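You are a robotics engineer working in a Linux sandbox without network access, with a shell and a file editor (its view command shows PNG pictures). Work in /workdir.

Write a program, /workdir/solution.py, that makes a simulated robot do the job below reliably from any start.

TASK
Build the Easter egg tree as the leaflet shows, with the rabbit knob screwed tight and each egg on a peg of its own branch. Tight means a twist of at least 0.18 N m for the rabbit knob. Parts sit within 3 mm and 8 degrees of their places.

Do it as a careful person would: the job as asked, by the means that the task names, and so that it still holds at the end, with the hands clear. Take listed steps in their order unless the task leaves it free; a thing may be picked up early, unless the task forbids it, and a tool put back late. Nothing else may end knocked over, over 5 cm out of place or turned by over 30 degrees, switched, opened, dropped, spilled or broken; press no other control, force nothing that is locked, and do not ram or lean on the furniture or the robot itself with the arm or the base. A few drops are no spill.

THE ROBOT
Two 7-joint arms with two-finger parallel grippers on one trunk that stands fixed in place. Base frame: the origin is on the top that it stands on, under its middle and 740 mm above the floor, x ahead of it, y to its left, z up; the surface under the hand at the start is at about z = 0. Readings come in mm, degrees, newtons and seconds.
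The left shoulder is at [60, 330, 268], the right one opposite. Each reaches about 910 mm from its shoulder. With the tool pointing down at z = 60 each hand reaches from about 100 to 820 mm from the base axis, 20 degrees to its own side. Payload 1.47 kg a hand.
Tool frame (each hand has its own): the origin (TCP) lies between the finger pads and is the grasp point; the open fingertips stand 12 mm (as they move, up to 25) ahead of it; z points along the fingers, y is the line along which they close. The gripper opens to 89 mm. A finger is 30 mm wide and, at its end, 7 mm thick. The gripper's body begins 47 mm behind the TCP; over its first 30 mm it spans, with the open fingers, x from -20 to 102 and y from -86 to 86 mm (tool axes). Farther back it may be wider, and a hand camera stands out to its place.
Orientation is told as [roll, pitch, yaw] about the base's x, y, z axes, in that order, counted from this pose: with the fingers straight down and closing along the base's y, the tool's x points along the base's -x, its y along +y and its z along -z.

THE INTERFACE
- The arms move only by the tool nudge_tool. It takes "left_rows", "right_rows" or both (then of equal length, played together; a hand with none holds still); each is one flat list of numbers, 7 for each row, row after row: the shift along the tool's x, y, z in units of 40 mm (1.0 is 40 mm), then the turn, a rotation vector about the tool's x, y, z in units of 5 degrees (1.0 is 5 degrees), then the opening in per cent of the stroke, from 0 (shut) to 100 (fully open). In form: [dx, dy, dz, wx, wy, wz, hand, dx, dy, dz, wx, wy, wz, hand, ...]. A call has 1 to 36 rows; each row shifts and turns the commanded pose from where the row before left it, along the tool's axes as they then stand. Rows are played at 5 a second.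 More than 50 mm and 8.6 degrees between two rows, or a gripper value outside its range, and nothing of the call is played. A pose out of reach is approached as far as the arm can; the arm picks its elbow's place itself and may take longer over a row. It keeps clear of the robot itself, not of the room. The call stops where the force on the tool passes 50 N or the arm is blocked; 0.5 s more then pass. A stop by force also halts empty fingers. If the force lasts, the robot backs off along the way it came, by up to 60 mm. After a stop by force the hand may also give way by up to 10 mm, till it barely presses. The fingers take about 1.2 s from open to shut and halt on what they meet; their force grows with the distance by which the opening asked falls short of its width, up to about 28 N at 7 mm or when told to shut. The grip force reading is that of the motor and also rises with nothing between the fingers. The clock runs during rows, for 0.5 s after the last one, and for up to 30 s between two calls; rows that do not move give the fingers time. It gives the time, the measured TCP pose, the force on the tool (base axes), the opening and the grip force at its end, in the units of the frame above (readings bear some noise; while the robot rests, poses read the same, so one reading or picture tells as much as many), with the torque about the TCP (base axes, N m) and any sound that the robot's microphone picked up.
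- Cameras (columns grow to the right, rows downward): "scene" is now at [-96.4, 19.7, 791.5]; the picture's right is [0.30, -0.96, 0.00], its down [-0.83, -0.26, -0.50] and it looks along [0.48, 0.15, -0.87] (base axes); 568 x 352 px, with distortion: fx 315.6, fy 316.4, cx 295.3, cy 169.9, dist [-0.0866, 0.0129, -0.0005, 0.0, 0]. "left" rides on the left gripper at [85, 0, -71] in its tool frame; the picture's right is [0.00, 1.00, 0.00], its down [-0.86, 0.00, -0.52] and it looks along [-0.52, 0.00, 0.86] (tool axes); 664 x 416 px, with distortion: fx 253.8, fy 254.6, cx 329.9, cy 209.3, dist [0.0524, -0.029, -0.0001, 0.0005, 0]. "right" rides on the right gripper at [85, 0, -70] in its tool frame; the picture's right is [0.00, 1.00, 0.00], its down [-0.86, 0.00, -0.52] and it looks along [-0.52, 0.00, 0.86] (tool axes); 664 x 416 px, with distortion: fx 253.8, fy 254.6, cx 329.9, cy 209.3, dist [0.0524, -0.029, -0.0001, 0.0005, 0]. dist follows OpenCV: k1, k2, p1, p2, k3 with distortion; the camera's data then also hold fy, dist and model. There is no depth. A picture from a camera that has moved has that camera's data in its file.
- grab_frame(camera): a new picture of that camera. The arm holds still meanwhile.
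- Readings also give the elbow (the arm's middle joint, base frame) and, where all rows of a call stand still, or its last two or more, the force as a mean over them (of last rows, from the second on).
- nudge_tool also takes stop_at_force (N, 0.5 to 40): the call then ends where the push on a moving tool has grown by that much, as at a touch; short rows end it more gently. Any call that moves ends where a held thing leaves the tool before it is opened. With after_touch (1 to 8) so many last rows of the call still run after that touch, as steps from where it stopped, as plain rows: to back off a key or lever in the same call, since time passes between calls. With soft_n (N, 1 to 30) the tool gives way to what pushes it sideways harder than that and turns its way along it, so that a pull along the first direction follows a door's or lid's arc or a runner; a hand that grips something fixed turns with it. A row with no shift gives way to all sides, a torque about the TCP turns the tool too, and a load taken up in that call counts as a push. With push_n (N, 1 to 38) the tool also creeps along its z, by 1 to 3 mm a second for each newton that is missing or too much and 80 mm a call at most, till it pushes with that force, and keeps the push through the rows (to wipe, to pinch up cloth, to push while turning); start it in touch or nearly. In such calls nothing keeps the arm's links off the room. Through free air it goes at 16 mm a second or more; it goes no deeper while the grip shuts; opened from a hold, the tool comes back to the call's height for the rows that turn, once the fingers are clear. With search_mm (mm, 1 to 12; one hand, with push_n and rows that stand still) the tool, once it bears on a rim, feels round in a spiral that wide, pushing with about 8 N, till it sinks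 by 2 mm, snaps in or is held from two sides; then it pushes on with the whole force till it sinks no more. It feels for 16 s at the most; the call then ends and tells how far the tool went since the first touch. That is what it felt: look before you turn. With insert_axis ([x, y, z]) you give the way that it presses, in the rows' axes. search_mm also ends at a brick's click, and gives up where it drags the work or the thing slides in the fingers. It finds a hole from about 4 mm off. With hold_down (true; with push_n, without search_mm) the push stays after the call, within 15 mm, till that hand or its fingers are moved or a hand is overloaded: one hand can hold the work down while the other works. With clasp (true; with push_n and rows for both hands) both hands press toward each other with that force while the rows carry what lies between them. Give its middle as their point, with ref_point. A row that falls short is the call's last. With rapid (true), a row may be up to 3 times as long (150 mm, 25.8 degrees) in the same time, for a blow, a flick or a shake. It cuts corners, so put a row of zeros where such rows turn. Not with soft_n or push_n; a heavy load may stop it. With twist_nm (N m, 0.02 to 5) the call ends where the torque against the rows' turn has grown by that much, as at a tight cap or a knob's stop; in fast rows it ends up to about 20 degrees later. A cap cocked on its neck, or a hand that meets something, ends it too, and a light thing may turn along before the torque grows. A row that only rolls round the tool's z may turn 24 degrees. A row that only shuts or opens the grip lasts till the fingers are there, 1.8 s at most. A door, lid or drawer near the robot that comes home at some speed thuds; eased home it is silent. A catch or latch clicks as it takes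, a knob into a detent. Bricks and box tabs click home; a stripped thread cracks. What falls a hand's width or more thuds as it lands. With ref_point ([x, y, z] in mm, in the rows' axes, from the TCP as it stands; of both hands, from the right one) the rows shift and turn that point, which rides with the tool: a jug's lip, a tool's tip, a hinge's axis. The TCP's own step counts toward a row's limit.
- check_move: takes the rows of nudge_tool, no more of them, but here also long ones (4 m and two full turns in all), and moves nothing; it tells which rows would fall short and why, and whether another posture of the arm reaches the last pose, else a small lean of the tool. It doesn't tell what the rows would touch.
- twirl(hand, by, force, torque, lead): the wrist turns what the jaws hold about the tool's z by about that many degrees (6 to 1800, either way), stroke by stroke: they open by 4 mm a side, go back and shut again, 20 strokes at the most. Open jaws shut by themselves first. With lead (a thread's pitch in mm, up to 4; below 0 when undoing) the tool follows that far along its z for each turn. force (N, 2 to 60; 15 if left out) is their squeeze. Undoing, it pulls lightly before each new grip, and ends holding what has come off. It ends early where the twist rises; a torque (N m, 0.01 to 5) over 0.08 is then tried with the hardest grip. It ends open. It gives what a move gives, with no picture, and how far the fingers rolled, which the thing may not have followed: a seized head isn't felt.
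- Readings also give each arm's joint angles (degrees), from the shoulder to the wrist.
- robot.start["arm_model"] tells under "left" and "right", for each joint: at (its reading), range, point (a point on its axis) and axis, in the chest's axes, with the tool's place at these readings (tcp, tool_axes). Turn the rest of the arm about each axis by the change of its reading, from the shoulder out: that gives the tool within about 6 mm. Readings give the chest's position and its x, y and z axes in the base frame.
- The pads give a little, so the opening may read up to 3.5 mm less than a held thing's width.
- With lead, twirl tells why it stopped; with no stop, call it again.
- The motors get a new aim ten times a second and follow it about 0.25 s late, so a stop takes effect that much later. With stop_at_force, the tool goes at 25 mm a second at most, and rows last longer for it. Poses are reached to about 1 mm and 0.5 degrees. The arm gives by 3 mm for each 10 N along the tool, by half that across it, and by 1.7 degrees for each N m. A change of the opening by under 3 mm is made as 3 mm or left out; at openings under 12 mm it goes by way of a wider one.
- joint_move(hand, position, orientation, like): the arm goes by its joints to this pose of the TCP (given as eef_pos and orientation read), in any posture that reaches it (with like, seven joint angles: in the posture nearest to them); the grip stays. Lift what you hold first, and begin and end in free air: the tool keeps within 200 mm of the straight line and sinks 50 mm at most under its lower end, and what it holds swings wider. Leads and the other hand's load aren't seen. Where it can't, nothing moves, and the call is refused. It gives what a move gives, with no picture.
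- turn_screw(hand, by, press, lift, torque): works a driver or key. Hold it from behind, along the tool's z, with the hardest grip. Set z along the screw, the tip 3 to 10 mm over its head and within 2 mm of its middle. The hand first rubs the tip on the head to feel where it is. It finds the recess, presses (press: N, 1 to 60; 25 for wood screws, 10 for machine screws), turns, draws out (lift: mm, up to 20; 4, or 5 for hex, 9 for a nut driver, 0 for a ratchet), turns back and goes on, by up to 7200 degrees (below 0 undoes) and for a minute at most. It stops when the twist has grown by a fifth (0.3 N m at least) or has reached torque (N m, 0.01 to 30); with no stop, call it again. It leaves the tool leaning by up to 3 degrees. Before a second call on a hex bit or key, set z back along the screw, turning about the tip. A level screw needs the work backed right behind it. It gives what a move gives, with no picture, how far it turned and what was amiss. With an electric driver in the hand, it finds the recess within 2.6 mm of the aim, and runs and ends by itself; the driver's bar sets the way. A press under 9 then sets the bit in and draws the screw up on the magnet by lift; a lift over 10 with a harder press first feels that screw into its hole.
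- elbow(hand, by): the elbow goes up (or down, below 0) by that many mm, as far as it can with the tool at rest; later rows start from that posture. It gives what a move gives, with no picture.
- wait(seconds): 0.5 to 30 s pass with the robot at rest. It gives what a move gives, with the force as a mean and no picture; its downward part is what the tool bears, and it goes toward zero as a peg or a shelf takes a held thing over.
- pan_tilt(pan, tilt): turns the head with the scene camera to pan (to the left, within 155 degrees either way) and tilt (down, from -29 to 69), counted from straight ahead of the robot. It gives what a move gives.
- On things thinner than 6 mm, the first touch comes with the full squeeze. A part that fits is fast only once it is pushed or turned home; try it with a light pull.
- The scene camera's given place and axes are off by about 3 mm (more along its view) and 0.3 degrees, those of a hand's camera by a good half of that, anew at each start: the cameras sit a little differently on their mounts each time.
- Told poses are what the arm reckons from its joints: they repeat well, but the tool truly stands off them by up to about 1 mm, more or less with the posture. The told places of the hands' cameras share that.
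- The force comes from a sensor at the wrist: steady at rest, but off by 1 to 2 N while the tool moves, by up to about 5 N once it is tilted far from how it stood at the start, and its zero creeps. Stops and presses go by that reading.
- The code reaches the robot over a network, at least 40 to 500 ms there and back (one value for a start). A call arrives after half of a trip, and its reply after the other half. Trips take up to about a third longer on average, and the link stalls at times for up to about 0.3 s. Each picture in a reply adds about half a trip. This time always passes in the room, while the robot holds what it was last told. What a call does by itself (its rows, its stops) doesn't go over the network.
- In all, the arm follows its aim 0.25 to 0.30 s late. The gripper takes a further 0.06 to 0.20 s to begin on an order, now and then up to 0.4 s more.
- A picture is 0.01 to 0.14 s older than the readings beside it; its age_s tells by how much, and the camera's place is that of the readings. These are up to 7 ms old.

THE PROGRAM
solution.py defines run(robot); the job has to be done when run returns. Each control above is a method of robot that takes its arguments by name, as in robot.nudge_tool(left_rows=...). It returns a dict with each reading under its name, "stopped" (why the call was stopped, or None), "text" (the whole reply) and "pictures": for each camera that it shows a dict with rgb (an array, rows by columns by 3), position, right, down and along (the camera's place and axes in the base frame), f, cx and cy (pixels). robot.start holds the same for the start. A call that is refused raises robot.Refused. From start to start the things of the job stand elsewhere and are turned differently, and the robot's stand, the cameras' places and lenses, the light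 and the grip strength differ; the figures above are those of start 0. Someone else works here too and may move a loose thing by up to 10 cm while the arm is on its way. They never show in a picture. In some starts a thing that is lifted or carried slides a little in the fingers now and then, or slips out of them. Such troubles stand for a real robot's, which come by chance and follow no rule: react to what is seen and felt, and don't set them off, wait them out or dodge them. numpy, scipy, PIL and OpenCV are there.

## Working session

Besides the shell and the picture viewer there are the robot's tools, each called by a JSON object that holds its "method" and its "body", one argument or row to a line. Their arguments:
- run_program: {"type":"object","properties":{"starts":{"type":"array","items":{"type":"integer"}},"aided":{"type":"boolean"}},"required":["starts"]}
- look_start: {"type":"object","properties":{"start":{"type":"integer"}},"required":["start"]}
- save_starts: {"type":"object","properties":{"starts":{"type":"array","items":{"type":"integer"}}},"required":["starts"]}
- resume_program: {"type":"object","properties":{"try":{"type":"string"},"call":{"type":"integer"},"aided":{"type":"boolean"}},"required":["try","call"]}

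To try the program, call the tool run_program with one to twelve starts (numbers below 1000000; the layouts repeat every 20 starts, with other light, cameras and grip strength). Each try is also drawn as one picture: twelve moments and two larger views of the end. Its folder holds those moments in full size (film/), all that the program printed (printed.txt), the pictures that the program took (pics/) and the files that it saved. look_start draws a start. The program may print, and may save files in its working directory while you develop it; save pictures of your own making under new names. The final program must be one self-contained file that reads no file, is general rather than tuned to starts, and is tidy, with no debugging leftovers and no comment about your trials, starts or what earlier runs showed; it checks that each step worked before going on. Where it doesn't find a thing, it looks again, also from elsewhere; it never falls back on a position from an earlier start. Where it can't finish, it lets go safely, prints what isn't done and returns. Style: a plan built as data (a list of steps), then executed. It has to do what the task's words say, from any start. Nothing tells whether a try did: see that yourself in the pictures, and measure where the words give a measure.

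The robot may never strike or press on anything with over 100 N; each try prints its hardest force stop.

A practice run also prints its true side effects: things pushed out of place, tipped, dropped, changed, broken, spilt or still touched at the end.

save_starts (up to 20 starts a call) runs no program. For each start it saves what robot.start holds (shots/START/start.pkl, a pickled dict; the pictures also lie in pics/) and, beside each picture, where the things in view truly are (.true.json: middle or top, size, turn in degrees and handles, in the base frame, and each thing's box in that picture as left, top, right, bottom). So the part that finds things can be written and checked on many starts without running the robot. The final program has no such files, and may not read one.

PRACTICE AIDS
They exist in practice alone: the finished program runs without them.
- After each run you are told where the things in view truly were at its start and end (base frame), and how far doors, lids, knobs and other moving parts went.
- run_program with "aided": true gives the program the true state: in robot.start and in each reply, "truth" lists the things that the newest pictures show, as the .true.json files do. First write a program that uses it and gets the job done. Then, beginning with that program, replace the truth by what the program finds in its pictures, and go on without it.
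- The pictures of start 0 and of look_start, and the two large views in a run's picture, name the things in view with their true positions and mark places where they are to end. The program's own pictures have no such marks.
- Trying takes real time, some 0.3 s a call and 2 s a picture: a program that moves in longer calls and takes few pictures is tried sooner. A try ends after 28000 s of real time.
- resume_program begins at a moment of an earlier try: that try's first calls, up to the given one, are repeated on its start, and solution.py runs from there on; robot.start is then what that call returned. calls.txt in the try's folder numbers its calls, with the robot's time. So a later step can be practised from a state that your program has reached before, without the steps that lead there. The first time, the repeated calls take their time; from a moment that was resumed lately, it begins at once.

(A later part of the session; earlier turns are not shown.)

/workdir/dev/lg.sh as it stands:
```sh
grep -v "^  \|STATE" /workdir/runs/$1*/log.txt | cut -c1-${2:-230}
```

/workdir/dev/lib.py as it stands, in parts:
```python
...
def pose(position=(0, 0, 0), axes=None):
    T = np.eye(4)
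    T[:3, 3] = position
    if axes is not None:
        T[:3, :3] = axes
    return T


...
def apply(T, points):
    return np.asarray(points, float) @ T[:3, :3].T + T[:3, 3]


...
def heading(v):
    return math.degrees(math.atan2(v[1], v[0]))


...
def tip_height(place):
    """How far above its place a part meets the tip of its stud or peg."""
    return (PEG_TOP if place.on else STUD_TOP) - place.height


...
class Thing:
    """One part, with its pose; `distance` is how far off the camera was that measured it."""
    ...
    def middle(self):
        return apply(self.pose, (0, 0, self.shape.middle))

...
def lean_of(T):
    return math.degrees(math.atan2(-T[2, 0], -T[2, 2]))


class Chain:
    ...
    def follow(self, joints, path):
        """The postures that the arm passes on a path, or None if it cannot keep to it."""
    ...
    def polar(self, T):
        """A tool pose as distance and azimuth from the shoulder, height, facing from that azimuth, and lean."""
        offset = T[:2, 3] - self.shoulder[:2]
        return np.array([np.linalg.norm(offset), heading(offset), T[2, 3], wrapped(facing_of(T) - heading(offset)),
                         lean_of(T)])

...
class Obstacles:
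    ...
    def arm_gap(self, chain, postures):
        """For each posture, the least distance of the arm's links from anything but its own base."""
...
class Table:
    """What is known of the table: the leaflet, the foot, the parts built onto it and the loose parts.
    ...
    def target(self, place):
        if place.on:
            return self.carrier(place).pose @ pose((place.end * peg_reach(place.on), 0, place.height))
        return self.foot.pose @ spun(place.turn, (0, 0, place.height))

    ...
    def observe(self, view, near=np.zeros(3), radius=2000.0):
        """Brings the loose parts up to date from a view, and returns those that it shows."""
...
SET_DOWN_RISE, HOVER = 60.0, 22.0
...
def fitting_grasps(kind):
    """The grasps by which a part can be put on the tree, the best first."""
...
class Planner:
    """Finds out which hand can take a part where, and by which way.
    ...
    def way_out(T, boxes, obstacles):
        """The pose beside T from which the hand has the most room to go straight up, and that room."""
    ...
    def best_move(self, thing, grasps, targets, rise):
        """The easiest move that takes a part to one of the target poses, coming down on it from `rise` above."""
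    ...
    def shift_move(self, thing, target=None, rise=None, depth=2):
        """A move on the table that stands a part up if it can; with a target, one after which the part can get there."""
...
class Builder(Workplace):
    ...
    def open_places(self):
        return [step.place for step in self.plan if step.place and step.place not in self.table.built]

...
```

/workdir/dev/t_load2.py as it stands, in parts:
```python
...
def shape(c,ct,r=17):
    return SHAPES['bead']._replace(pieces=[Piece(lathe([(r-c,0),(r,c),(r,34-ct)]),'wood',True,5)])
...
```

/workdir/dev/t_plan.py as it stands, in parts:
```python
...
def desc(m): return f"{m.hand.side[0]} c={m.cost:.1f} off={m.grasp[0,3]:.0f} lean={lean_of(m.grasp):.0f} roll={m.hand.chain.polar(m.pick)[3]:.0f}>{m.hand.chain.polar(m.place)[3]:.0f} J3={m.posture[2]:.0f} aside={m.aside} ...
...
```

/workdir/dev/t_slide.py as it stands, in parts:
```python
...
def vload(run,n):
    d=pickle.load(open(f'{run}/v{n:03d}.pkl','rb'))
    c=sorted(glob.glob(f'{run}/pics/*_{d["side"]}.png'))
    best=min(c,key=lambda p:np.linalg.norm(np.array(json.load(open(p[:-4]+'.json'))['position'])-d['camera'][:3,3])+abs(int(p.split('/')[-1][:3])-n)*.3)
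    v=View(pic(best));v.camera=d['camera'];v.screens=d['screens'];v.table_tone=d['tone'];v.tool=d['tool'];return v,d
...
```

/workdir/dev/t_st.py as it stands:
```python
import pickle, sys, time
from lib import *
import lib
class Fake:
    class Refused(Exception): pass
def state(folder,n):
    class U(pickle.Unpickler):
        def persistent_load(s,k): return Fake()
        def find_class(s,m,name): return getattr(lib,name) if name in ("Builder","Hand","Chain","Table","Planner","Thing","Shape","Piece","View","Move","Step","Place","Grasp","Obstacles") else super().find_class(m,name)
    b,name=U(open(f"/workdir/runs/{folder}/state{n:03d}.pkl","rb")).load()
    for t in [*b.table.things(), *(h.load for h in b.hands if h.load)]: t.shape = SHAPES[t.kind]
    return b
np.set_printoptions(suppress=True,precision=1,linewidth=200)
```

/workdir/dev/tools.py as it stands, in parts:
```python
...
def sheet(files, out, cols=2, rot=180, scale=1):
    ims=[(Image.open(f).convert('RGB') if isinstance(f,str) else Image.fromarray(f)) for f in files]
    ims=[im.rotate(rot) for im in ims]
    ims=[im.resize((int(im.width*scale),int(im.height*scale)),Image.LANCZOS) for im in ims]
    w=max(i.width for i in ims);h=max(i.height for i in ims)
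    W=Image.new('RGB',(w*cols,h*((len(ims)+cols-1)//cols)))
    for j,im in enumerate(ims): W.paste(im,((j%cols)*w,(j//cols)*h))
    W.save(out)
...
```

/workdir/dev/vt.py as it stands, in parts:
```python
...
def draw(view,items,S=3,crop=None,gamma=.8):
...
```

{"method": "run_program", "body": {
  "starts": [0,8],
  "aided": true
}}

```text
start 0: the program ran to its end; ended at 901 s after 345 calls; force stops 0; side effects: none; picture: runs/020_start0/film.png
truly, at the start (base frame, mm): egg tree foot middle [415.0, 142.0, 105.0], turned -96.0 degrees; longest branch middle [383.0, 414.0, 13.0], turned 7.0 degrees; wooden bead middle [345.0, 2.0, 17.0], turned 91.0 degrees; pink peg egg middle [402.0, -136.0, 25.0], turned -86.0 degrees; pink peg egg middle [503.0, -200.0, 25.0], turned -98.0 degrees; long branch middle [350.0, 651.0, 13.0], turned -160.0 degrees; wooden bead middle [243.0, -37.0, 17.0], turned 82.0 degrees; blue peg egg middle [295.0, -263.0, 25.0], turned 132.0 degrees; blue peg egg middle [137.0, -42.0, 25.0], turned -175.0 degrees; short branch middle [284.0, 345.0, 13.0], turned -4.0 degrees; wooden bead middle [202.0, 217.0, 17.0], turned 77.0 degrees; yellow peg egg middle [319.0, -158.0, 25.0], turned 175.0 degrees; yellow peg egg middle [482.0, -69.0, 25.0], turned 48.0 degrees; shortest branch middle [394.0, 540.0, 13.0], turned 177.0 degrees; purple peg egg middle [246.0, -133.0, 25.0], turned -177.0 degrees; purple peg egg middle [469.0, -305.0, 25.0], turned 152.0 degrees
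truly, at the end (base frame, mm): egg tree foot middle [415.0, 143.0, 105.0], turned -96.0 degrees; longest branch middle [415.0, 142.0, 52.0], turned -96.0 degrees; wooden bead middle [415.0, 143.0, 119.0], turned 101.0 degrees; pink peg egg middle [427.0, 257.0, 79.0], turned -36.0 degrees; pink peg egg middle [402.0, 28.0, 79.0], turned -89.0 degrees; long branch middle [415.0, 143.0, 100.0], turned 173.0 degrees; wooden bead middle [414.0, 143.0, 167.0], turned 120.0 degrees; blue peg egg middle [322.0, 154.0, 127.0], turned 175.0 degrees; blue peg egg middle [508.0, 132.0, 127.0], turned -122.0 degrees; short branch middle [415.0, 142.0, 148.0], turned -97.0 degrees; wooden bead middle [415.0, 142.0, 71.0], turned 40.0 degrees; yellow peg egg middle [406.0, 72.0, 175.0], turned -163.0 degrees; yellow peg egg middle [423.0, 212.0, 175.0], turned 68.0 degrees; shortest branch middle [415.0, 143.0, 196.0], turned 172.0 degrees; purple peg egg middle [366.0, 150.0, 222.0], turned -139.0 degrees; purple peg egg middle [464.0, 136.0, 222.0], turned -173.0 degrees
Setback in step 'peg blue egg': the blue egg is not where it was seen
Setback in step 'peg yellow egg': the yellow egg is not where it was seen
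20 steps done; t=901 cpu=49

start 8: the program ran to its end; ended at 283 s after 88 calls; force stops 0; side effects: none; picture: runs/020_start8/film.png
truly, at the start (base frame, mm): egg tree foot middle [262.0, 208.0, 105.0], turned 169.0 degrees; longest branch middle [502.0, 405.0, 13.0], turned -2.0 degrees; wooden bead middle [245.0, -181.0, 17.0], turned 28.0 degrees; pink peg egg middle [416.0, -177.0, 25.0], turned -109.0 degrees; pink peg egg middle [380.0, -87.0, 25.0], turned -144.0 degrees; long branch middle [183.0, 480.0, 13.0], turned 38.0 degrees; wooden bead middle [359.0, 5.0, 17.0], turned 179.0 degrees; blue peg egg middle [141.0, 16.0, 25.0], turned 165.0 degrees; blue peg egg middle [461.0, 106.0, 25.0], turned 153.0 degrees; short branch middle [401.0, 324.0, 13.0], turned 1.0 degrees; wooden bead middle [622.0, -258.0, 17.0], turned 121.0 degrees; yellow peg egg middle [579.0, -109.0, 25.0], turned 28.0 degrees; yellow peg egg middle [243.0, -77.0, 25.0], turned 136.0 degrees; shortest branch middle [461.0, 478.0, 13.0], turned -24.0 degrees; purple peg egg middle [430.0, -260.0, 25.0], turned -92.0 degrees; purple peg egg middle [353.0, -252.0, 25.0], turned 179.0 degrees
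truly, at the end (base frame, mm): egg tree foot middle [296.0, 185.0, 105.0], turned -166.0 degrees; longest branch middle [502.0, 405.0, 13.0], turned -2.0 degrees; wooden bead middle [245.0, -181.0, 17.0], turned 28.0 degrees; pink peg egg middle [416.0, -177.0, 25.0], turned -109.0 degrees; pink peg egg middle [380.0, -87.0, 25.0], turned -144.0 degrees; wooden bead middle [359.0, 5.0, 17.0], turned 179.0 degrees; blue peg egg middle [141.0, 16.0, 25.0], turned 165.0 degrees; blue peg egg middle [461.0, 106.0, 25.0], turned 153.0 degrees; short branch middle [401.0, 324.0, 13.0], turned 1.0 degrees; wooden bead middle [622.0, -258.0, 17.0], turned 121.0 degrees; yellow peg egg middle [579.0, -109.0, 25.0], turned 28.0 degrees; yellow peg egg middle [243.0, -77.0, 25.0], turned 136.0 degrees; shortest branch middle [461.0, 478.0, 13.0], turned -24.0 degrees; purple peg egg middle [430.0, -260.0, 25.0], turned -92.0 degrees; purple peg egg middle [353.0, -252.0, 25.0], turned 179.0 degrees; rabbit knob middle [480.0, -109.0, 29.0], turned 90.0 degrees
Setback in step 'thread longest branch': no hand can take the longest branch to its place
Setback in step 'thread longest branch': no hand can take the longest branch to its place
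Setback in step 'thread longest branch': no hand can take the longest branch to its place
Setback in step 'thread longest branch': no hand can take the longest branch to its place
Setback in step 'thread longest branch': no hand can take the longest branch to its place
Setback in step 'thread longest branch': no hand can take the longest branch to its place
Setback in step 'thread longest branch': no hand can take the longest branch to its place
Setback in step 'thread longest branch': no hand can take the longest branch to its place
Setback in step 'thread longest branch': no hand can take the longest branch to its place
Not done: thread longest branch; thread bead; thread long branch; thread bead; thread short branch; thread bead; thread shortest branch; screw on rabbit knob; peg pink egg; peg pink egg; peg blue egg;
3 steps done; t=283 cpu=113
```

View /workdir/runs/020_start0/film.png

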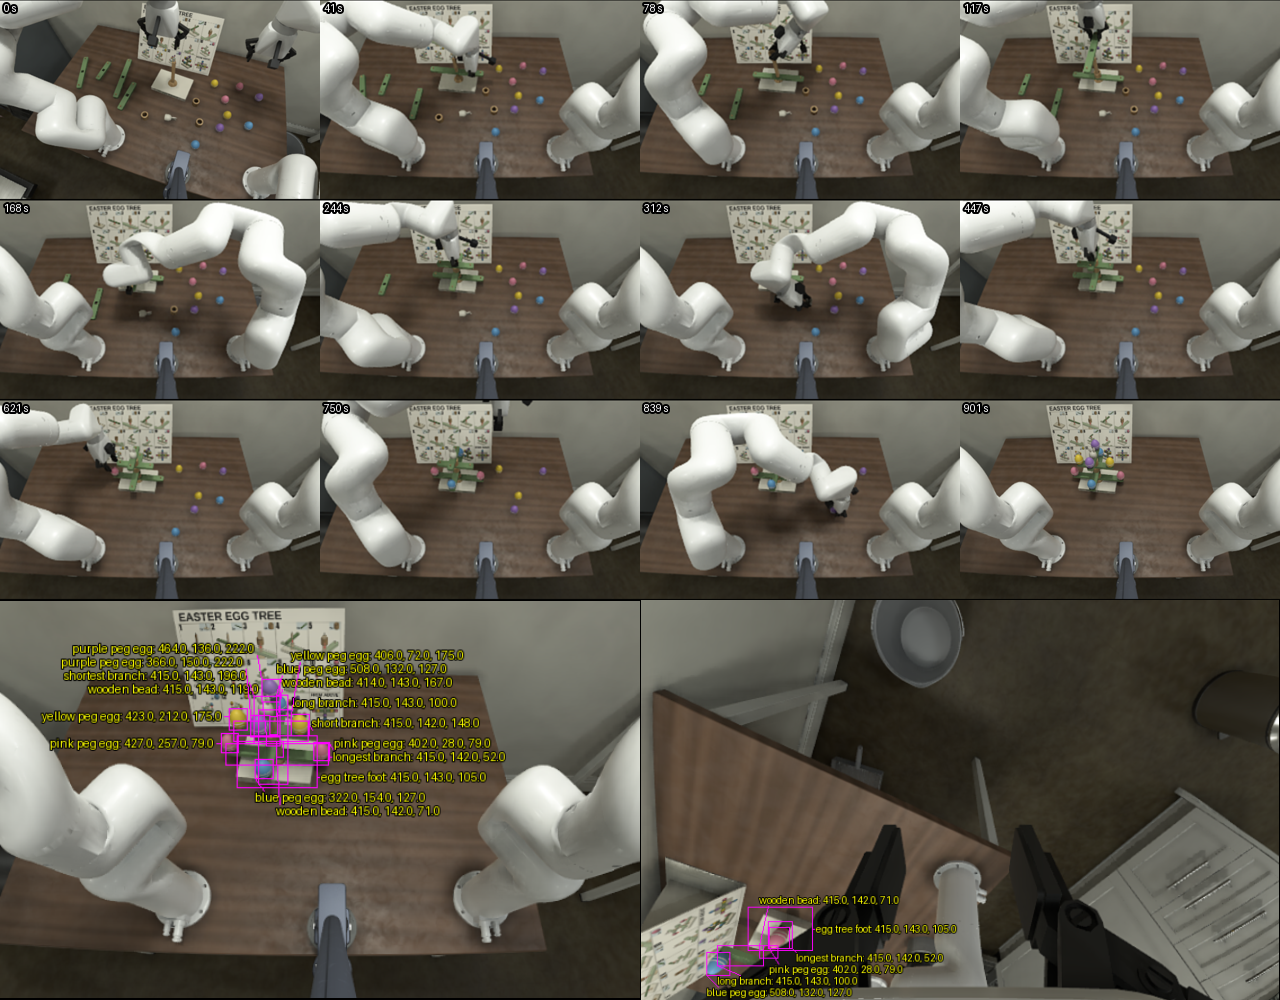

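```bash
cd /workdir/dev; sh lg.sh 020_start0 170 | grep -v "fingers rolled: 140"
```

```text
Done: survey
Done: site foot
Done: make room
 PICK #4 t=11 longest branch [382. 413.   7.] left c=6.8 off=76 lean=-0 roll=-7>-59 J3=0 aside=60 to [405.  66.  67.]
 R #13 foot s=1.00 n=101 k=1 moved [ 1.1 -0.2] -0.1 err [-0.6 -0.6] -0.3
 L #13 load s=0.84 n=166 k=1 moved [ 2.  -0.1  0.1 -0.1  0.3  0.1] err [ 0.7 -0.9  0.2] tilt 0 vs 0.7
 D #17 True [1.  0.4 1.1]free
 C #20 longest branch s=0.88 n=138 k=1 colour 0.77 contrast 0.77 share 0.95 dz 0.8
Done: thread longest branch
 PICK #20 t=48 bead [200. 218.  17.] left c=5.3 off=11 lean=41 roll=-6>-52 J3=0 aside=60 to [416. 131.  87.]
 R #30 foot s=0.95 n=154 k=1 moved [0.  1.3] 0.2 err [-0.6  0.7] -0.1
 L #30 load s=0.76 n=83 k=245 moved [ 2.1  0.  -2.3 -0.2  0.7  0.2] err [ 0.5 -0.1  1.2] tilt 0 vs 1.0
 D #36 True [  1.1   0.6 139.4][1.  0.4 0.7] [3.4 0.5 0.4]free
 C #39 bead none colour 0.99 contrast 0.99 share 0.09 dz 0.0
Done: thread bead
 PICK #39 t=93 long branch [350. 651.   7.] left c=7.3 off=76 lean=-0 roll=-24>18 J3=0 aside=60 to [490. 135. 115.]
 R #49 foot s=1.00 n=97 k=1 moved [-0.4 -0.3] -0.0 err [-0.9  0.4] -0.1
 L #49 load s=0.91 n=151 k=1 moved [ 1.5  0.   0.4  0.1  0.1 -0.1] err [-1.4  0.1  0.3] tilt 0 vs 0.2
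 D #54 True [  1.1  -0.5 104.6][ 0.7 -0.  -0.6] [ 1.7 -0.3  0. ]free
 C #57 long branch s=0.88 n=130 k=1 colour 0.84 contrast 0.71 share 0.96 dz 0.4
Done: thread long branch
 PICK #57 t=134 bead [344.   1.  17.] right c=4.9 off=11 lean=41 roll=114>120 J3=0 aside=60 to [403. 144. 135.]
 R #68 foot s=0.96 n=157 k=1 moved [ 0.3 -0.1] -0.1 err [-0.7  0.3] -0.2
 L #68 load s=0.81 n=84 k=2 moved [ 0.5  0.1  0.9 -0.1  1.9  0.1] err [-0.7 -0.  -1.4] tilt 0 vs 2.3
 D #72 True [-0.5 -0.6 -0. ]free
 C #75 bead s=0.98 n=48 k=1 colour 1.00 contrast 1.00 share 0.47 dz -0.9
Done: thread bead
 PICK #75 t=172 short branch [284. 344.   7.] left c=7.9 off=42 lean=-0 roll=-6>-63 J3=0 aside=60 to [410. 101. 163.]
 R #86 foot s=1.00 n=92 k=1 moved [ 0.1 -0.5] -0.0 err [-0.6 -0.1] -0.2
 L #86 load s=0.81 n=187 k=1 moved [ 1.7 -0.2  0.4  0.  -0.1  0.2] err [-0.5 -0.1 -0.7] tilt 0 vs 0.2
 D #89 True [0.3 0.1 0.7]free
 C #92 short branch s=0.89 n=151 k=1 colour 0.95 contrast 0.74 share 1.00 dz -0.5
Done: thread short branch
 PICK #92 t=212 bead [241. -37.  17.] left c=2.4 off=0 lean=-0 roll=-56>-53 J3=-0 aside=60 to [414. 142. 183.]
 R #102 foot s=0.94 n=159 k=1 moved [0.  0.1] -0.0 err [-0.6 -0.1] -0.2
 L #102 load s=0.68 n=115 k=245 moved [-0.  -0.1 -0.3  0.   0.2 -0. ] err [ 0.  -0.2 -0.3] tilt 0 vs 0.1
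 D #105 True [0.6 0.1 0.3]free
 C #108 bead s=0.91 n=77 k=1 colour 0.91 contrast 0.86 share 1.00 dz 0.4
Done: thread bead
 PICK #108 t=247 shortest branch [392. 540.   7.] left c=5.2 off=0 lean=-0 roll=-36>22 J3=-0 aside=60 to [414. 142. 211.]
 R #118 foot s=0.83 n=69 k=1 moved [1.2 0.9] -0.5 err [0.6 0.8] -0.8
 L #118 load s=0.90 n=218 k=1 moved [ 1.6  0.1  0.2  0.  -0.2  0.2] err [-1.7  0.1 -0.2] tilt 0 vs 0.7
 D #121 True [-0.4 -0.1  0.4]free
 C #124 shortest branch s=0.83 n=190 k=1 colour 0.99 contrast 0.63 share 1.00 dz 0.5
Done: thread shortest branch
 PICK #124 t=278 rabbit knob [227. 111.  16.] right c=8.4 off=12 lean=35 roll=28>30 J3=41 aside=60 to [255.   2.  36.]
 L #135 load s=0.76 n=54 k=245 moved [-0.9  0.   2.5 -0.1 -0.3  0. ] err None None
 PICK #139 t=321 rabbit knob [255. -11.  15.] left c=2.0 off=0 lean=-0 roll=15>21 J3=0 aside=60 to [416. 143. 228.]
 R #150 foot s=0.91 n=77 k=1 moved [-0.3 -0.7] 0.1 err [0.3 0.1] -0.7
 R #150 shortest branch s=0.85 n=136 k=1 moved [-1.5  0.5] -0.3 err [-1.2 -0.4] -0.1
 L #150 load s=0.74 n=53 k=245 moved [ 0.4  0.   1.1  0.  -0.3  0. ] err None None
 D #153 True [1.  0.  5.5][ 1.8 -0.2 -0.2]
* #186 fingers rolled: 13.0 | strokes: 2 | stopped: the twist at the wrist rose to the torque asked for
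* #189 stopped in row 28 (left hand): the torque grew by the amount asked; the commanded pose is now the measured one
 C #192 rabbit knob s=0.88 n=59 k=1 colour 0.92 contrast 0.83 share 1.00 dz -0.6
Done: screw on rabbit knob
 PICK #192 t=586 pink egg [ 401. -136.   22.] left c=2.7 off=3 lean=10 roll=69>79 J3=0 aside=60 to [430. 259.  90.]
 R #202 foot s=0.98 n=86 k=1 moved [-1.8  0.8] 0.5 err [-1.5 -0.1] -0.2
 R #202 longest branch s=0.86 n=56 k=1 moved [-0.2 -0. ] -0.4 err [-1.7  0.8] -0.6
 L #202 load s=0.89 n=96 k=1 moved [ 1.2 -0.   0.2 -0.1 -0.3  0. ] err [-0.7  1.1  0.2] tilt 0 vs 0.2
 D #205 True [ 0.5 -0.6  1.7]free
 C #208 pink egg s=1.00 n=79 k=1 colour 1.00 contrast 1.00 share 1.00 dz 0.2
Done: peg pink egg
 PICK #208 t=621 pink egg [ 502. -201.   22.] left c=3.2 off=0 lean=-0 roll=-55>-55 J3=0 aside=60 to [400.  29.  90.]
 R #218 foot s=0.99 n=68 k=1 moved [ 1.2 -1.3] -0.1 err [-0.3 -1.5] -0.3
 R #218 longest branch s=0.82 n=49 k=1 moved [-0.2 -0.2] 0.3 err [-0.7 -0.7] -0.4
 L #218 load s=0.94 n=91 k=1 moved [ 0.3  0.   0.  -0.  -0.4  0. ] err [-0.9 -0.7  0.2] tilt 0 vs 0.4
 D #221 True [-0.7 -0.1 -0.1]free
 C #224 pink egg s=1.00 n=70 k=1 colour 1.00 contrast 1.00 share 1.00 dz 0.9
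Done: peg pink egg
 PICK #224 t=654 blue egg [ 294. -263.   22.] left c=4.4 off=3 lean=10 roll=-141>-137 J3=0 aside=60 to [319. 151. 138.]
 R #234 foot s=0.96 n=93 k=1 moved [-1.   0.7] 0.2 err [-1.2 -0.8] -0.0
 R #234 long branch s=0.62 n=53 k=15 moved [0.8 0.1] -0.9 err [-0.4 -0.7] 0.1
 L #234 load s=0.84 n=93 k=1 moved [-0.4  0.1  0.5 -0.   0.2  0. ] err [-0.3  0.3 -0.5] tilt 0 vs 0.3
 D #237 True [-0.5  0.7  7. ][-0.2 -0.3 -0.1]
 C #240 blue egg s=0.89 n=76 k=1 colour 1.00 contrast 1.00 share 1.00 dz 0.1
Done: peg blue egg
 PICK #240 t=689 blue egg [131. -42.  19.] left c=0.8 off=18 lean=90 roll=76>60 J3=0 aside=60 to [255. -10.  37.]
Setback in step 'peg blue egg': the blue egg is not where it was seen
 C #245 blue egg none colour 0.00 contrast 0.00 share 0.00 dz 0.0
 PICK #251 t=714 blue egg [136. -42.  22.] left c=3.0 off=0 lean=-0 roll=19>17 J3=0 aside=60 to [508. 131. 138.]
 R #260 foot s=0.97 n=79 k=1 moved [0.3 0.4] -0.1 err [-0.9 -0.4] -0.1
 R #260 long branch s=0.78 n=49 k=1 moved [-0.3  0.5] 0.1 err [-0.4  0.1] 0.1
 L #260 load s=0.89 n=90 k=1 moved [ 0.8  0.2  0.   0.1 -0.4  0. ] err [-1.2 -0.2  0.3] tilt 0 vs 0.5
 D #263 True [ 0.4 -0.  -0. ]free
 C #266 blue egg s=0.99 n=70 k=1 colour 1.00 contrast 1.00 share 1.00 dz 0.8
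Done: peg blue egg
 PICK #266 t=744 yellow egg [481. -69.  22.] left c=1.1 off=0 lean=-0 roll=-47>-48 J3=0 aside=60 to [422. 212. 186.]
 R #276 foot s=1.00 n=56 k=1 moved [ 0.2 -0.1] -0.2 err [-0.7 -0.4] -0.3
 R #276 short branch s=0.89 n=99 k=1 moved [-0.6  0. ] -0.9 err [-1.3  0.6] -0.2
 L #276 load s=0.83 n=89 k=1 moved [ 0.4 -0.1  0.2  0.  -0.1  0. ] err [-1.  -0.8 -0.1] tilt 1 vs 0.4
 D #279 True [0.5 0.2 6.7][ 1.1  0.4 -0.5]
 C #282 yellow egg s=1.00 n=66 k=1 colour 1.00 contrast 1.00 share 1.00 dz 0.7
Done: peg yellow egg
 PICK #282 t=777 yellow egg [ 315. -158.   19.] left c=1.7 off=-17 lean=-55 roll=62>66 J3=0 aside=60 to [ 438. -139.   34.]
Setback in step 'peg yellow egg': the yellow egg is not where it was seen
 C #287 yellow egg none colour 0.00 contrast 0.00 share 0.00 dz 0.0
 PICK #291 t=795 yellow egg [ 315. -155.   22.] left c=0.9 off=0 lean=-0 roll=-28>-30 J3=0 aside=60 to [405.  73. 186.]
 R #300 foot s=1.00 n=95 k=1 moved [0.6 0. ] 0.1 err [-0.1 -0.4] -0.2
 R #300 short branch s=0.75 n=48 k=15 moved [-0.6 -0.4] 0.5 err [-1.3  0.2] 0.4
 L #300 load s=0.94 n=96 k=1 moved [ 0.5 -0.  -0.4  0.  -0.3  0. ] err [-0.2 -0.4  0.2] tilt 0 vs 0.5
 D #303 True [1.  0.3 0. ][-0.2 -0.2  0.9]
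 C #306 yellow egg s=1.00 n=68 k=1 colour 1.00 contrast 1.00 share 1.00 dz 0.6
Done: peg yellow egg
 PICK #306 t=823 purple egg [ 246. -133.   22.] left c=1.0 off=0 lean=-0 roll=8>9 J3=0 aside=60 to [364. 149. 234.]
 R #316 foot s=1.00 n=58 k=1 moved [-0.6 -0.3] 0.0 err [-0.7 -0.7] -0.1
 R #316 shortest branch s=0.89 n=105 k=1 moved [0.9 0.2] -1.7 err [-1.3 -0.1] -0.1
 L #316 load s=0.92 n=89 k=1 moved [ 1.1  0.2  0.3  0.  -0.4  0. ] err [-1.8  0.1  0. ] tilt 0 vs 0.7
 D #321 True [0.5 0.2 7.3][0.8 0.7 0.6] [ 1.5  0.5 -0.5]free
 C #324 purple egg s=0.99 n=69 k=1 colour 1.00 contrast 1.00 share 1.00 dz 0.5
Done: peg purple egg
 PICK #324 t=859 purple egg [ 467. -306.   22.] right c=1.4 off=0 lean=-0 roll=-18>-27 J3=0 aside=60 to [463. 136. 234.]
 R #335 foot s=1.00 n=64 k=1 moved [-1.6  0. ] 0.1 err [-2.3 -0.7] -0.0
 R #335 shortest branch s=0.86 n=49 k=1 moved [ 1.5 -0.7] 0.0 err [-1.4 -0.8] -0.0
 L #335 load s=0.98 n=89 k=1 moved [ 0.3  0.1  0.6  0.1 -0.6 -0. ] err [-1.2 -0.1 -0.5] tilt 0 vs 0.4
 D #338 True [0.4 0.3 3.1][ 0.4  0.8 -0.4]
 C #341 purple egg s=0.83 n=65 k=1 colour 1.00 contrast 1.00 share 1.00 dz 0.8
Done: peg purple egg
 C #345 pink egg none colour 1.00 contrast 0.93 share 1.00 dz 0.0
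 C #345 pink egg none colour 1.00 contrast 1.00 share 1.00 dz 0.0
 C #345 blue egg none colour 1.00 contrast 1.00 share 1.00 dz 0.0
 C #345 blue egg none colour 1.00 contrast 1.00 share 0.60 dz 0.0
 C #345 yellow egg none colour 1.00 contrast 1.00 share 1.00 dz 0.0
 C #345 yellow egg none colour 1.00 contrast 1.00 share 1.00 dz 0.0
 C #345 purple egg none colour 1.00 contrast 1.00 share 1.00 dz 0.0
 C #345 purple egg none colour 1.00 contrast 1.00 share 0.82 dz 0.0
Done: inspect
```

```bash
cd /workdir/dev; sh lg.sh 020_start8 170 | head -24; grep "seen" ../runs/020_start8/log.txt | cut -c1-700 | head -12; ls ../runs/020_start8/state*; cat t_why.py
```

```text
Done: survey
 PICK #43 t=106 foot [261. 207.  12.] right c=0.6 off=0 lean=-0 roll=-80>-52 J3=-0 aside=60 to [297. 186. 196.]
 R #47 foot s=0.93 n=227 k=1 moved [1.6 0.2] -0.4 err [ 0.6 -0.9] -0.0
 R #55 foot s=0.92 n=228 k=1 moved [-0.4 -1. ] 0.1 err [ 0.9 -0.7] -0.5
Done: site foot
 PICK #55 t=136 rabbit knob [257.  78.  16.] left c=10.4 off=-20 lean=-65 roll=-47>-45 J3=0 aside=60 to [480. -90.  27.]
 L #66 load s=0.73 n=55 k=245 moved [-1.8  0.2  1.6 -0.  -3.3 -0. ] err None None
Done: make room
Setback in step 'thread longest branch': no hand can take the longest branch to its place
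Setback in step 'thread longest branch': no hand can take the longest branch to its place
Setback in step 'thread longest branch': no hand can take the longest branch to its place
Setback in step 'thread longest branch': no hand can take the longest branch to its place
Setback in step 'thread longest branch': no hand can take the longest branch to its place
Setback in step 'thread longest branch': no hand can take the longest branch to its place
Setback in step 'thread longest branch': no hand can take the longest branch to its place
Setback in step 'thread longest branch': no hand can take the longest branch to its place
Setback in step 'thread longest branch': no hand can take the longest branch to its place
Not done: thread longest branch; thread bead; thread long branch; thread bead; thread short branch; thread bead; thread shortest branch; screw on rabbit knob; peg pink eg
   seen pink egg 409.4 -167.8; pink egg 374.3 -78.5; blue egg 455.0 113.9; yellow egg 239.1 -69.4; yellow egg 571.5 -100.1; purple egg 347.9 -241.9; purple egg 423.2 -249.1; short branch 398.4 330.7; shortest branch 456.9 485.5; rabbit knob 254.4 86.4 lying; bead 242.6 -172.5; bead 355.3 13.3; bead 616.6 -246.8
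   seen pink egg 415.9 -177.6; pink egg 380.0 -87.1; blue egg 461.0 105.6; yellow egg 243.9 -76.8; yellow egg 578.7 -110.5; purple egg 353.2 -251.5; purple egg 430.2 -260.1; short branch 402.0 323.1; shortest branch 461.8 478.0; rabbit knob 257.0 78.9 lying; bead 245.8 -180.3; bead 257.8 205.5; bead 359.0 5.2; bead 623.0 -258.8
   seen pink egg 379.2 -86.6; pink egg 414.9 -177.4; blue egg 461.4 106.7; yellow egg 578.0 -110.6; purple egg 352.0 -251.7; purple egg 428.9 -260.0; bead 358.7 5.8; bead 620.9 -259.7
   seen pink egg 379.2 -86.6; pink egg 414.9 -177.4; blue egg 461.4 106.7; yellow egg 243.9 -76.8; yellow egg 578.0 -110.6; purple egg 428.9 -260.0; short branch 402.0 323.1; shortest branch 461.8 478.0; rabbit knob 257.0 78.9 lying; bead 245.8 -180.3; bead 620.9 -259.7; bead 358.7 5.8; purple egg 352.0 -251.7
   seen pink egg 379.2 -86.6; pink egg 407.6 -160.4 lying; blue egg 459.6 103.2; blue egg 137.8 12.5; yellow egg 243.9 -76.8; short branch 400.2 321.3; long branch 182.8 477.5; rabbit knob 257.0 78.9 lying; bead 358.7 5.8; bead 245.8 -180.3; shortest branch 459.8 475.5
   seen pink egg 379.2 -86.6; pink egg 417.5 -177.0; blue egg 459.6 103.2; blue egg 143.2 19.2; yellow egg 243.9 -76.8; purple egg 431.8 -260.0; purple egg 354.6 -251.9; rabbit knob 257.0 78.9 lying; bead 358.7 5.8; bead 266.0 203.3 lying; bead 247.0 -179.7
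   seen blue egg 458.6 104.9; blue egg 138.5 15.1; yellow egg 241.1 -78.5; short branch 400.2 321.3; shortest branch 459.8 475.5; rabbit knob 254.6 77.5 lying; bead 356.6 4.2; long branch 182.8 477.5
   seen pink egg 379.4 -86.7; pink egg 414.9 -177.5; blue egg 140.5 17.9; yellow egg 243.1 -76.1; purple egg 431.8 -260.0; purple egg 352.1 -251.6; rabbit knob 256.7 79.7 lying; bead 620.9 -259.7; bead 358.8 5.2; bead 244.5 -180.3
   seen pink egg 379.4 -86.7; blue egg 458.6 104.9; purple egg 352.1 -251.6; purple egg 431.8 -260.0; shortest branch 460.7 475.7; short branch 400.2 321.3; long branch 183.1 477.4; bead 358.8 5.2; bead 244.5 -180.3; pink egg 414.9 -177.5
   seen pink egg 414.9 -177.5; pink egg 379.4 -86.7; blue egg 458.6 104.9; yellow egg 578.0 -110.6; purple egg 431.8 -260.0; purple egg 352.1 -251.6; short branch 400.2 321.3; bead 620.9 -259.7; bead 358.8 5.2; rabbit knob 256.7 79.7 lying; shortest branch 460.7 475.7; bead 244.5 -180.3
   seen blue egg 139.0 14.4; yellow egg 241.4 -79.3; rabbit knob 254.6 76.6 lying; bead 243.9 -184.0; long branch 183.1 477.4
   seen blue egg 140.4 16.6; yellow egg 242.5 -77.5; rabbit knob 256.7 78.4 lying; bead 243.9 -181.5
../runs/020_start8/state043.pkl
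../runs/020_start8/state055.pkl
../runs/020_start8/state070.pkl
../runs/020_start8/state074.pkl
../runs/020_start8/state076.pkl
../runs/020_start8/state078.pkl
../runs/020_start8/state080.pkl
../runs/020_start8/state082.pkl
../runs/020_start8/state084.pkl
../runs/020_start8/state086.pkl
../runs/020_start8/state088.pkl
import t_plan
from t_plan import *
np.set_printoptions(suppress=True,precision=0,linewidth=200)
i=int(sys.argv[1]);word=sys.argv[2]
_b=Planner.best_move;_r=Planner.route;_a=Planner.approaches;_p=Planner.paths
def paths(self,hand,start,goal,boxes,ob,least=-np.inf):
    n=0
    for p in _p(self,hand,start,goal,boxes,ob,least): n+=1;yield p
    if not n: print('   nopath',hand.side[0],hand.chain.polar(start),hand.chain.polar(goal),[round(float(self.way_out(T,boxes,ob)[1])) for T in (start,goal)])
def route(hand,joints,paths,ob):
    why=[]
    for path in paths:
        ps=hand.chain.follow(joints,path)
        if ps is not None and ob.arm_gap(hand.chain,ps).min()>0: return path,ps[-1]
        why.append('F' if ps is None else 'A%.0f'%ob.arm_gap(hand.chain,ps).min())
    if why: print('   noroute',hand.side[0],hand.chain.polar(path[0]),hand.chain.polar(path[-1]),*why)
def appr(self,thing,poses,hold,rise=None):
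    r=_a(self,thing,poses,hold,rise)
    if len(poses): print(' A','place' if rise else 'pick',apply(poses[0],(0,0,0)),round(lean_of(hold)),round(hold[0,3]),{h.side[0]:[(round(float(a.cost),1),round(a.roll)) for a in v[:4]] for h,v in r.items()})
    return r
def bm(self,thing,*a):
    on=word in thing.kind
    Planner.route,Planner.approaches,Planner.paths=(staticmethod(route),appr,paths) if on else (staticmethod(_r),_a,_p)
    t=time.time();r=_b(self,thing,*a)
    if on: print('BEST',r and desc(r),round(time.time()-t,1))
    Planner.route,Planner.approaches,Planner.paths=staticmethod(_r),_a,_p
    return r
Planner.best_move=bm
run(i,False)
```

View /workdir/runs/020_start8/film.png

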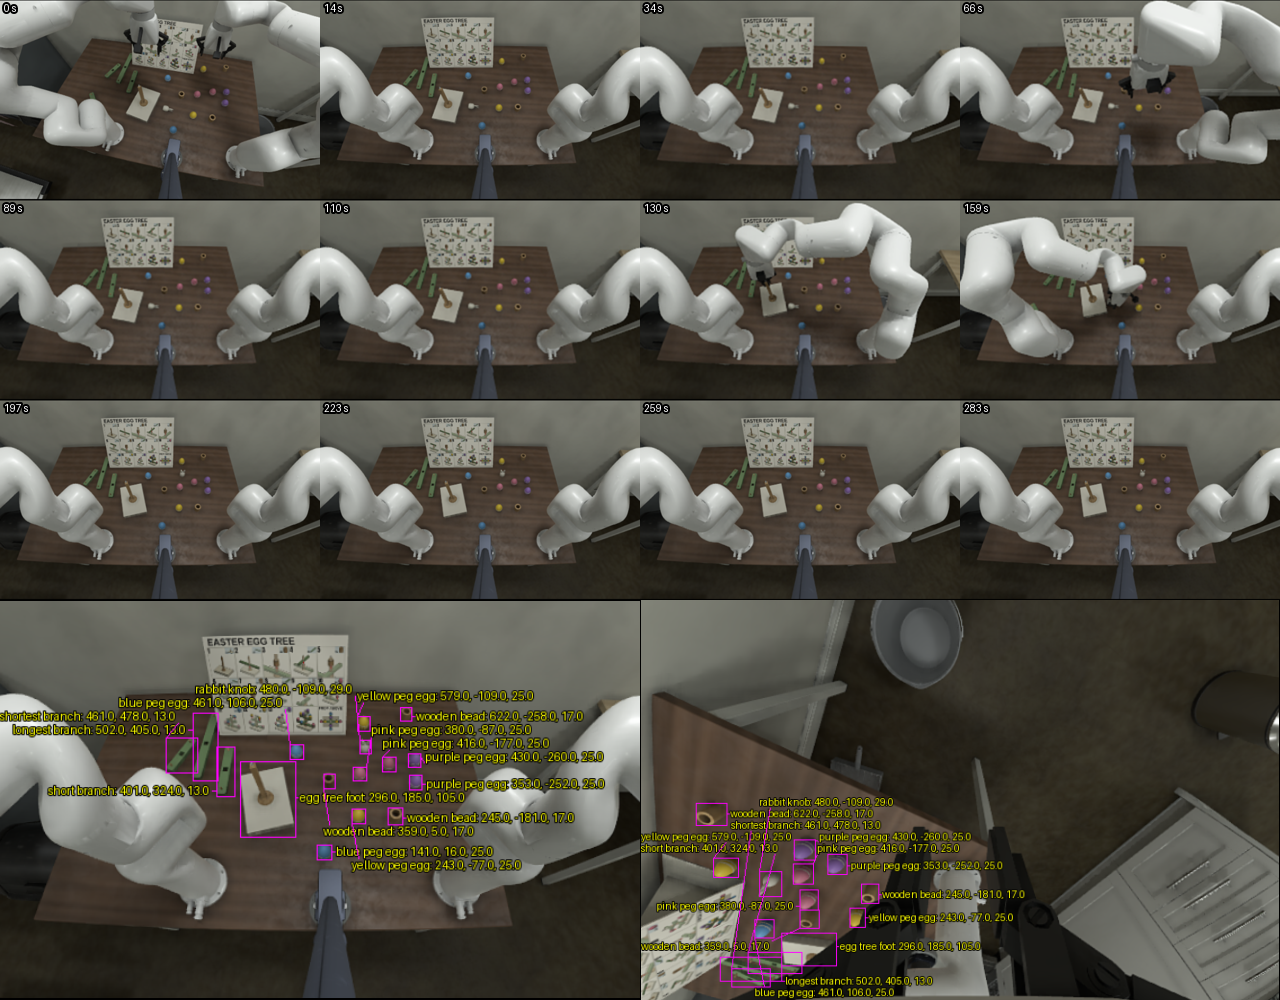

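```bash
cd /workdir/dev; cat > why.py <<'E'
"""python3 why.py folder state [place index]: why planning for the next step fails"""
from t_st import *
from t_plan import desc
np.set_printoptions(suppress=True,precision=0,linewidth=200)
b=state(sys.argv[1],int(sys.argv[2]))
print('leaflet',b.table.leaflet,'foot',b.table.foot.pose[:3,3],round(heading(b.table.foot.pose[:3,0])))
print([(t.kind,*t.middle[:2].round().astype(int).tolist(),round(heading(t.pose[:3,0])),t.upright,round(t.distance)) for t in b.table.loose]);print('ghosts',[(t.kind,t.middle) for t in b.table.ghosts])
_r=Planner.route;_a=Planner.approaches;_p=Planner.paths
def paths(self,hand,start,goal,boxes,ob,least=-np.inf):
    n=0
    for p in _p(self,hand,start,goal,boxes,ob,least): n+=1;yield p
    if not n: print('   nopath',hand.side[0],hand.chain.polar(start),hand.chain.polar(goal),[round(float(self.way_out(T,boxes,ob)[1])) for T in (start,goal)])
def route(hand,joints,paths,ob):
    why=[]
    for path in paths:
        ps=hand.chain.follow(joints,path)
        if ps is not None and ob.arm_gap(hand.chain,ps).min()>0: return path,ps[-1]
        why.append('F' if ps is None else 'A%.0f'%ob.arm_gap(hand.chain,ps).min())
    if why: print('   noroute',hand.side[0],hand.chain.polar(path[0]),hand.chain.polar(path[-1]),*why)
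def appr(self,thing,poses,hold,rise=None):
    r=_a(self,thing,poses,hold,rise)
    if len(poses): print(' A','place' if rise else 'pick',apply(poses[0],(0,0,0)),round(lean_of(hold)),round(hold[0,3]),{h.side[0]:[(round(float(a.cost),1),round(a.roll)) for a in v[:4]] for h,v in r.items()})
    return r
Planner.route,Planner.approaches,Planner.paths=staticmethod(route),appr,paths
place=b.open_places()[0]
for t in b.table.loose:
    if t.kind==place.kind:
        m=b.planner.best_move(t,fitting_grasps(t.kind),[b.table.target(place)],tip_height(place)+HOVER);print('BEST',m and desc(m))
        if not m and len(sys.argv)>3:
            m=b.planner.shift_move(t,b.table.target(place),tip_height(place)+HOVER);print('SHIFT',m and desc(m))
E
python3 why.py 020_start8 70 | cut -c1-600; grep -n "seen.*longest" ../runs/020_start8/log.txt | cut -c1-60 | head -3;  grep -o "longest branch [0-9. -]*" ../runs/020_start8/log.txt | head
```

```text
leaflet [535. 165.   0.] foot [297. 184.   0.] -166
[('pink egg', 379, -87, 0, np.True_, 394), ('pink egg', 415, -177, 0, np.True_, 519), ('blue egg', 462, 107, 0, np.True_, 520), ('yellow egg', 579, -110, 0, np.True_, 397), ('purple egg', 431, -260, 0, np.True_, 423), ('purple egg', 354, -251, 0, np.True_, 462), ('bead', 621, -258, 0, np.True_, 482), ('bead', 255, -78, -77, np.False_, 711), ('blue egg', 140, 17, 0, np.True_, 421), ('yellow egg', 242, -77, 0, np.True_, 388), ('long branch', 185, 479, 38, np.True_, 619), ('longest branch', 504, 404, 178, np.True_, 615), ('short branch', 403, 323, 1, np.True_, 438), ('shortest branch', 462, 477, 
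ghosts [('pink egg', array([ 408., -160.,   19.]))]
 A pick [504. 404.  -0.] 0 0 {'l': [(6.3, -12), (8.2, 168)], 'r': []}
 A place [297. 184.  40.] 0 0 {'l': [], 'r': []}
 A pick [504. 404.  -0.] 0 20 {'l': [(6.8, 168)], 'r': []}
 A place [297. 184.  40.] 0 20 {'l': [], 'r': []}
 A pick [504. 404.  -0.] 0 42 {'l': [(6.1, 167)], 'r': []}
 A place [297. 184.  40.] 0 42 {'l': [], 'r': []}
 A pick [504. 404.  -0.] 0 58 {'l': [(6.0, 166)], 'r': []}
 A place [297. 184.  40.] 0 58 {'l': [], 'r': []}
 A pick [504. 404.  -0.] 0 76 {'l': [(5.9, 166)], 'r': []}
 A place [297. 184.  40.] 0 76 {'l': [(1.7, 36), (4.4, -121)], 'r': [(1.1, -46), (1.3, 122)]}
   nopath l [376.  12.  97. 166.  -0.] [336. -22. 258.  36.  -0.] [5, 22]
   noroute l [376.  12.  62. 166.  -0.] [376.  12.  97. 166.  -0.] F
   noroute l [376.  12. 360. 166.  -0.] [376.  12.  97. 166.  -0.] F F F
   nopath l [376.  12.  97. 166.  -0.] [ 231.  -45.  258. -121.   -0.] [5, 22]
   noroute l [376.  12.  62. 166.  -0.] [376.  12.  97. 166.  -0.] F
   noroute l [376.  12. 360. 166.  -0.] [376.  12.  97. 166.  -0.] F F F
 A pick [504. 404.  -0.] 0 88 {'l': [(5.9, 165)], 'r': []}
 A place [297. 184.  40.] 0 88 {'l': [(1.2, 35), (5.4, -119)], 'r': [(0.9, -45), (1.1, 121)]}
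   nopath l [364.  12.  97. 165.  -0.] [346. -21. 258.  35.  -0.] [5, 22]
   noroute l [364.  12.  62. 165.  -0.] [364.  12.  97. 165.  -0.] F
   noroute l [364.  12. 360. 165.  -0.] [364.  12.  97. 165.  -0.] F F F
   nopath l [364.  12.  97. 165.  -0.] [ 225.  -48.  258. -119.   -0.] [5, 22]
   noroute l [364.  12.  62. 165.  -0.] [364.  12.  97. 165.  -0.] F
   noroute l [364.  12. 360. 165.  -0.] [364.  12.  97. 165.  -0.] F F F
BEST None
61:   seen blue egg 140.4 16.6; yellow egg 242.5 -77.5; long
127:   seen pink egg 379.4 -86.7; pink egg 415.4 -176.6; blu
133:   seen pink egg 379.4 -86.7; pink egg 415.4 -176.6; blu
longest branch 503.6 403.8
longest branch 
longest branch 503.6 403.8
longest branch 
longest branch 503.6 403.8
longest branch 
longest branch 503.6 403.8
longest branch 
longest branch 503.6 403.8
longest branch 
```

```bash
cd /workdir/dev; grep "seen" ../runs/020_start0/log.txt | cut -c1-520 | head -5;  grep -n "lying" ../runs/020_start0/log.txt | grep -o "^[0-9]*\|[a-z]* egg [0-9. -]* lying" | tr '\n' ' '; cat > t_id.py <<'E'
from t_slide import *
run,n,tone=sys.argv[1],int(sys.argv[2]),sys.argv[3]
v,d=vload('/workdir/runs/'+run,n)
tb=Table(d['leaflet'])
for k,T,l in d['things']:
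    if k=='foot': tb.foot=Thing(k,T)
_m=lib.measure
def m(t,*a,**k):
    s=_m(t,*a,**k)
    if t.shape.tone==tone: print('  ',t.kind,'up' if t.upright else 'ly',t.middle.round(),'->',s.thing.middle.round(1),'sup %.2f col %.2f con %.2f sh %.2f d %.0f'%(s.support,s.colour,s.contrast,s.share,s.thing.distance));S.append(s)
    return s
S=[];lib.measure=m
print([(t.kind,t.middle.round(),t.upright) for t in tb.observe(v) if t.shape.tone==tone])
sheet([draw(v,[(s.thing.pose,s.thing.shape.pieces[:1],[])],8,40) for s in S[:12]],'/workdir/pics/z.png',4)
E
ls ../runs/020_start0/v*.pkl | head -3; python3 t_id.py 020_start0 4 blue
```

```text
   seen pink egg 395.9 -132.6; pink egg 496.8 -196.2; blue egg 290.1 -258.8; yellow egg 314.2 -155.1; yellow egg 475.6 -65.7; purple egg 461.7 -300.2; purple egg 241.0 -130.5; longest branch 379.1 414.9; short branch 280.7 346.0; shortest branch 390.3 540.0; rabbit knob 224.1 113.1 lying; bead 198.5 218.2; bead 239.4 -34.5; bead 340.6 4.0
   seen pink egg 399.8 -136.3; pink egg 500.9 -200.4; blue egg 293.0 -263.3; yellow egg 317.6 -158.7; yellow egg 479.7 -69.3; purple egg 244.5 -133.3; purple egg 466.1 -305.2; longest branch 382.1 413.4; long branch 349.9 650.7; shortest branch 393.1 538.6; rabbit knob 224.8 110.6 lying; bead 241.5 -37.2; bead 343.1 1.7; short branch 283.0 344.6
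   seen pink egg 400.6 -136.6; pink egg 502.2 -200.8; yellow egg 318.9 -158.9; yellow egg 480.8 -69.5; purple egg 467.9 -305.9; bead 344.2 0.9; blue egg 294.5 -263.3
   seen pink egg 400.6 -136.6; pink egg 502.2 -200.8; blue egg 140.7 -44.8 lying; blue egg 294.5 -263.3; yellow egg 318.9 -158.9; yellow egg 480.8 -69.5; purple egg 244.5 -133.3; purple egg 467.9 -305.9; rabbit knob 224.8 110.6 lying; bead 199.5 218.5; bead 241.5 -37.2; bead 344.2 0.9; short branch 283.0 344.6; longest branch 382.1 413.4; shortest branch 393.1 538.6
   seen longest branch 382.0 414.6; short branch 283.0 344.6; shortest branch 393.3 539.5
1 2 8 blue egg 140.7 -44.8 lying 213 286 315 blue egg 130.7 -41.9 lying 594 yellow egg 314.7 -157.6 lying ../runs/020_start0/v004.pkl
../runs/020_start0/v007.pkl
../runs/020_start0/v013.pkl
   blue egg up [145. -45.  22.] -> [134.1 -39.2  22. ] sup 1.00 col 1.00 con 1.00 sh 0.50 d 822
   blue egg ly [145. -45.  19.] -> [147.1 -47.5  19. ] sup 0.14 col 0.02 con 0.02 sh 0.68 d 828
   blue egg ly [145. -45.  19.] -> [144.7 -46.4  19. ] sup 0.29 col 0.01 con 0.01 sh 0.68 d 828
   blue egg ly [145. -45.  19.] -> [140.7 -44.8  19. ] sup 0.75 col 1.00 con 1.00 sh 0.63 d 828
   blue egg ly [145. -45.  19.] -> [140.4 -43.3  19. ] sup 0.40 col 0.50 con 0.50 sh 0.58 d 828
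   blue egg up [ 293. -261.   22.] -> [ 291.  -258.5   22. ] sup 1.00 col 1.00 con 1.00 sh 1.00 d 1023
[('blue egg', array([141., -45.,  19.]), np.False_), ('blue egg', array([ 291., -259.,   22.]), np.True_)]
```

```bash
cd /workdir/dev; sed -n 590,594p ../runs/020_start0/log.txt | cut -c1-200; n=$(sed -n 585,594p ../runs/020_start0/log.txt | grep picture | tail -1 | sed 's/ *#//; s/ .*//'); python3 t_id.py 020_start0 $n yellow
```

```text
  #268 t=750 joint l n=0  p=[452.0, -42.1, 359.9] o=[0.0, 0.2, 89.8] F=[-0.4, -0.2, 0.4] M=[0.01, -0.08, -0.02] w=52.9 q=[44, 13, -1, 79, 0, 88, -47] 
  #269 t=754 nudge l n=13  p=[480.8, -67.9, 110.7] o=[-0.2, -0.1, 90.3] F=[0.1, -0.1, 0.8] M=[0.0, 0.0, -0.02] w=88.8 q=[43, 28, 1, 100, -1, 53, -46] 
      lag [0.2  0.94 0.65] [ 0.1 -0.2  0.3]
  #270 picture left
   seen yellow egg 314.7 -157.6 lying; yellow egg 481.2 -68.5
   yellow egg up [ 323. -156.   22.] -> [ 325.4 -157.7   22. ] sup 0.39 col 0.85 con 0.63 sh 0.63 d 275
   yellow egg ly [ 323. -156.   19.] -> [ 313.6 -157.8   19. ] sup 0.53 col 1.00 con 1.00 sh 0.59 d 280
   yellow egg ly [ 323. -156.   19.] -> [ 314.7 -157.6   19. ] sup 0.47 col 0.73 con 0.73 sh 0.65 d 280
   yellow egg ly [ 323. -156.   19.] -> [ 320.5 -157.    19. ] sup 0.16 col 0.55 con 0.55 sh 0.58 d 280
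   yellow egg ly [ 323. -156.   19.] -> [ 320.4 -161.    19. ] sup 0.20 col 0.53 con 0.41 sh 0.53 d 280
   yellow egg up [481. -65.  22.] -> [481.2 -68.5  22. ] sup 1.00 col 1.00 con 1.00 sh 1.00 d 180
[('yellow egg', array([ 315., -158.,   19.]), np.False_), ('yellow egg', array([481., -69.,  22.]), np.True_)]
```

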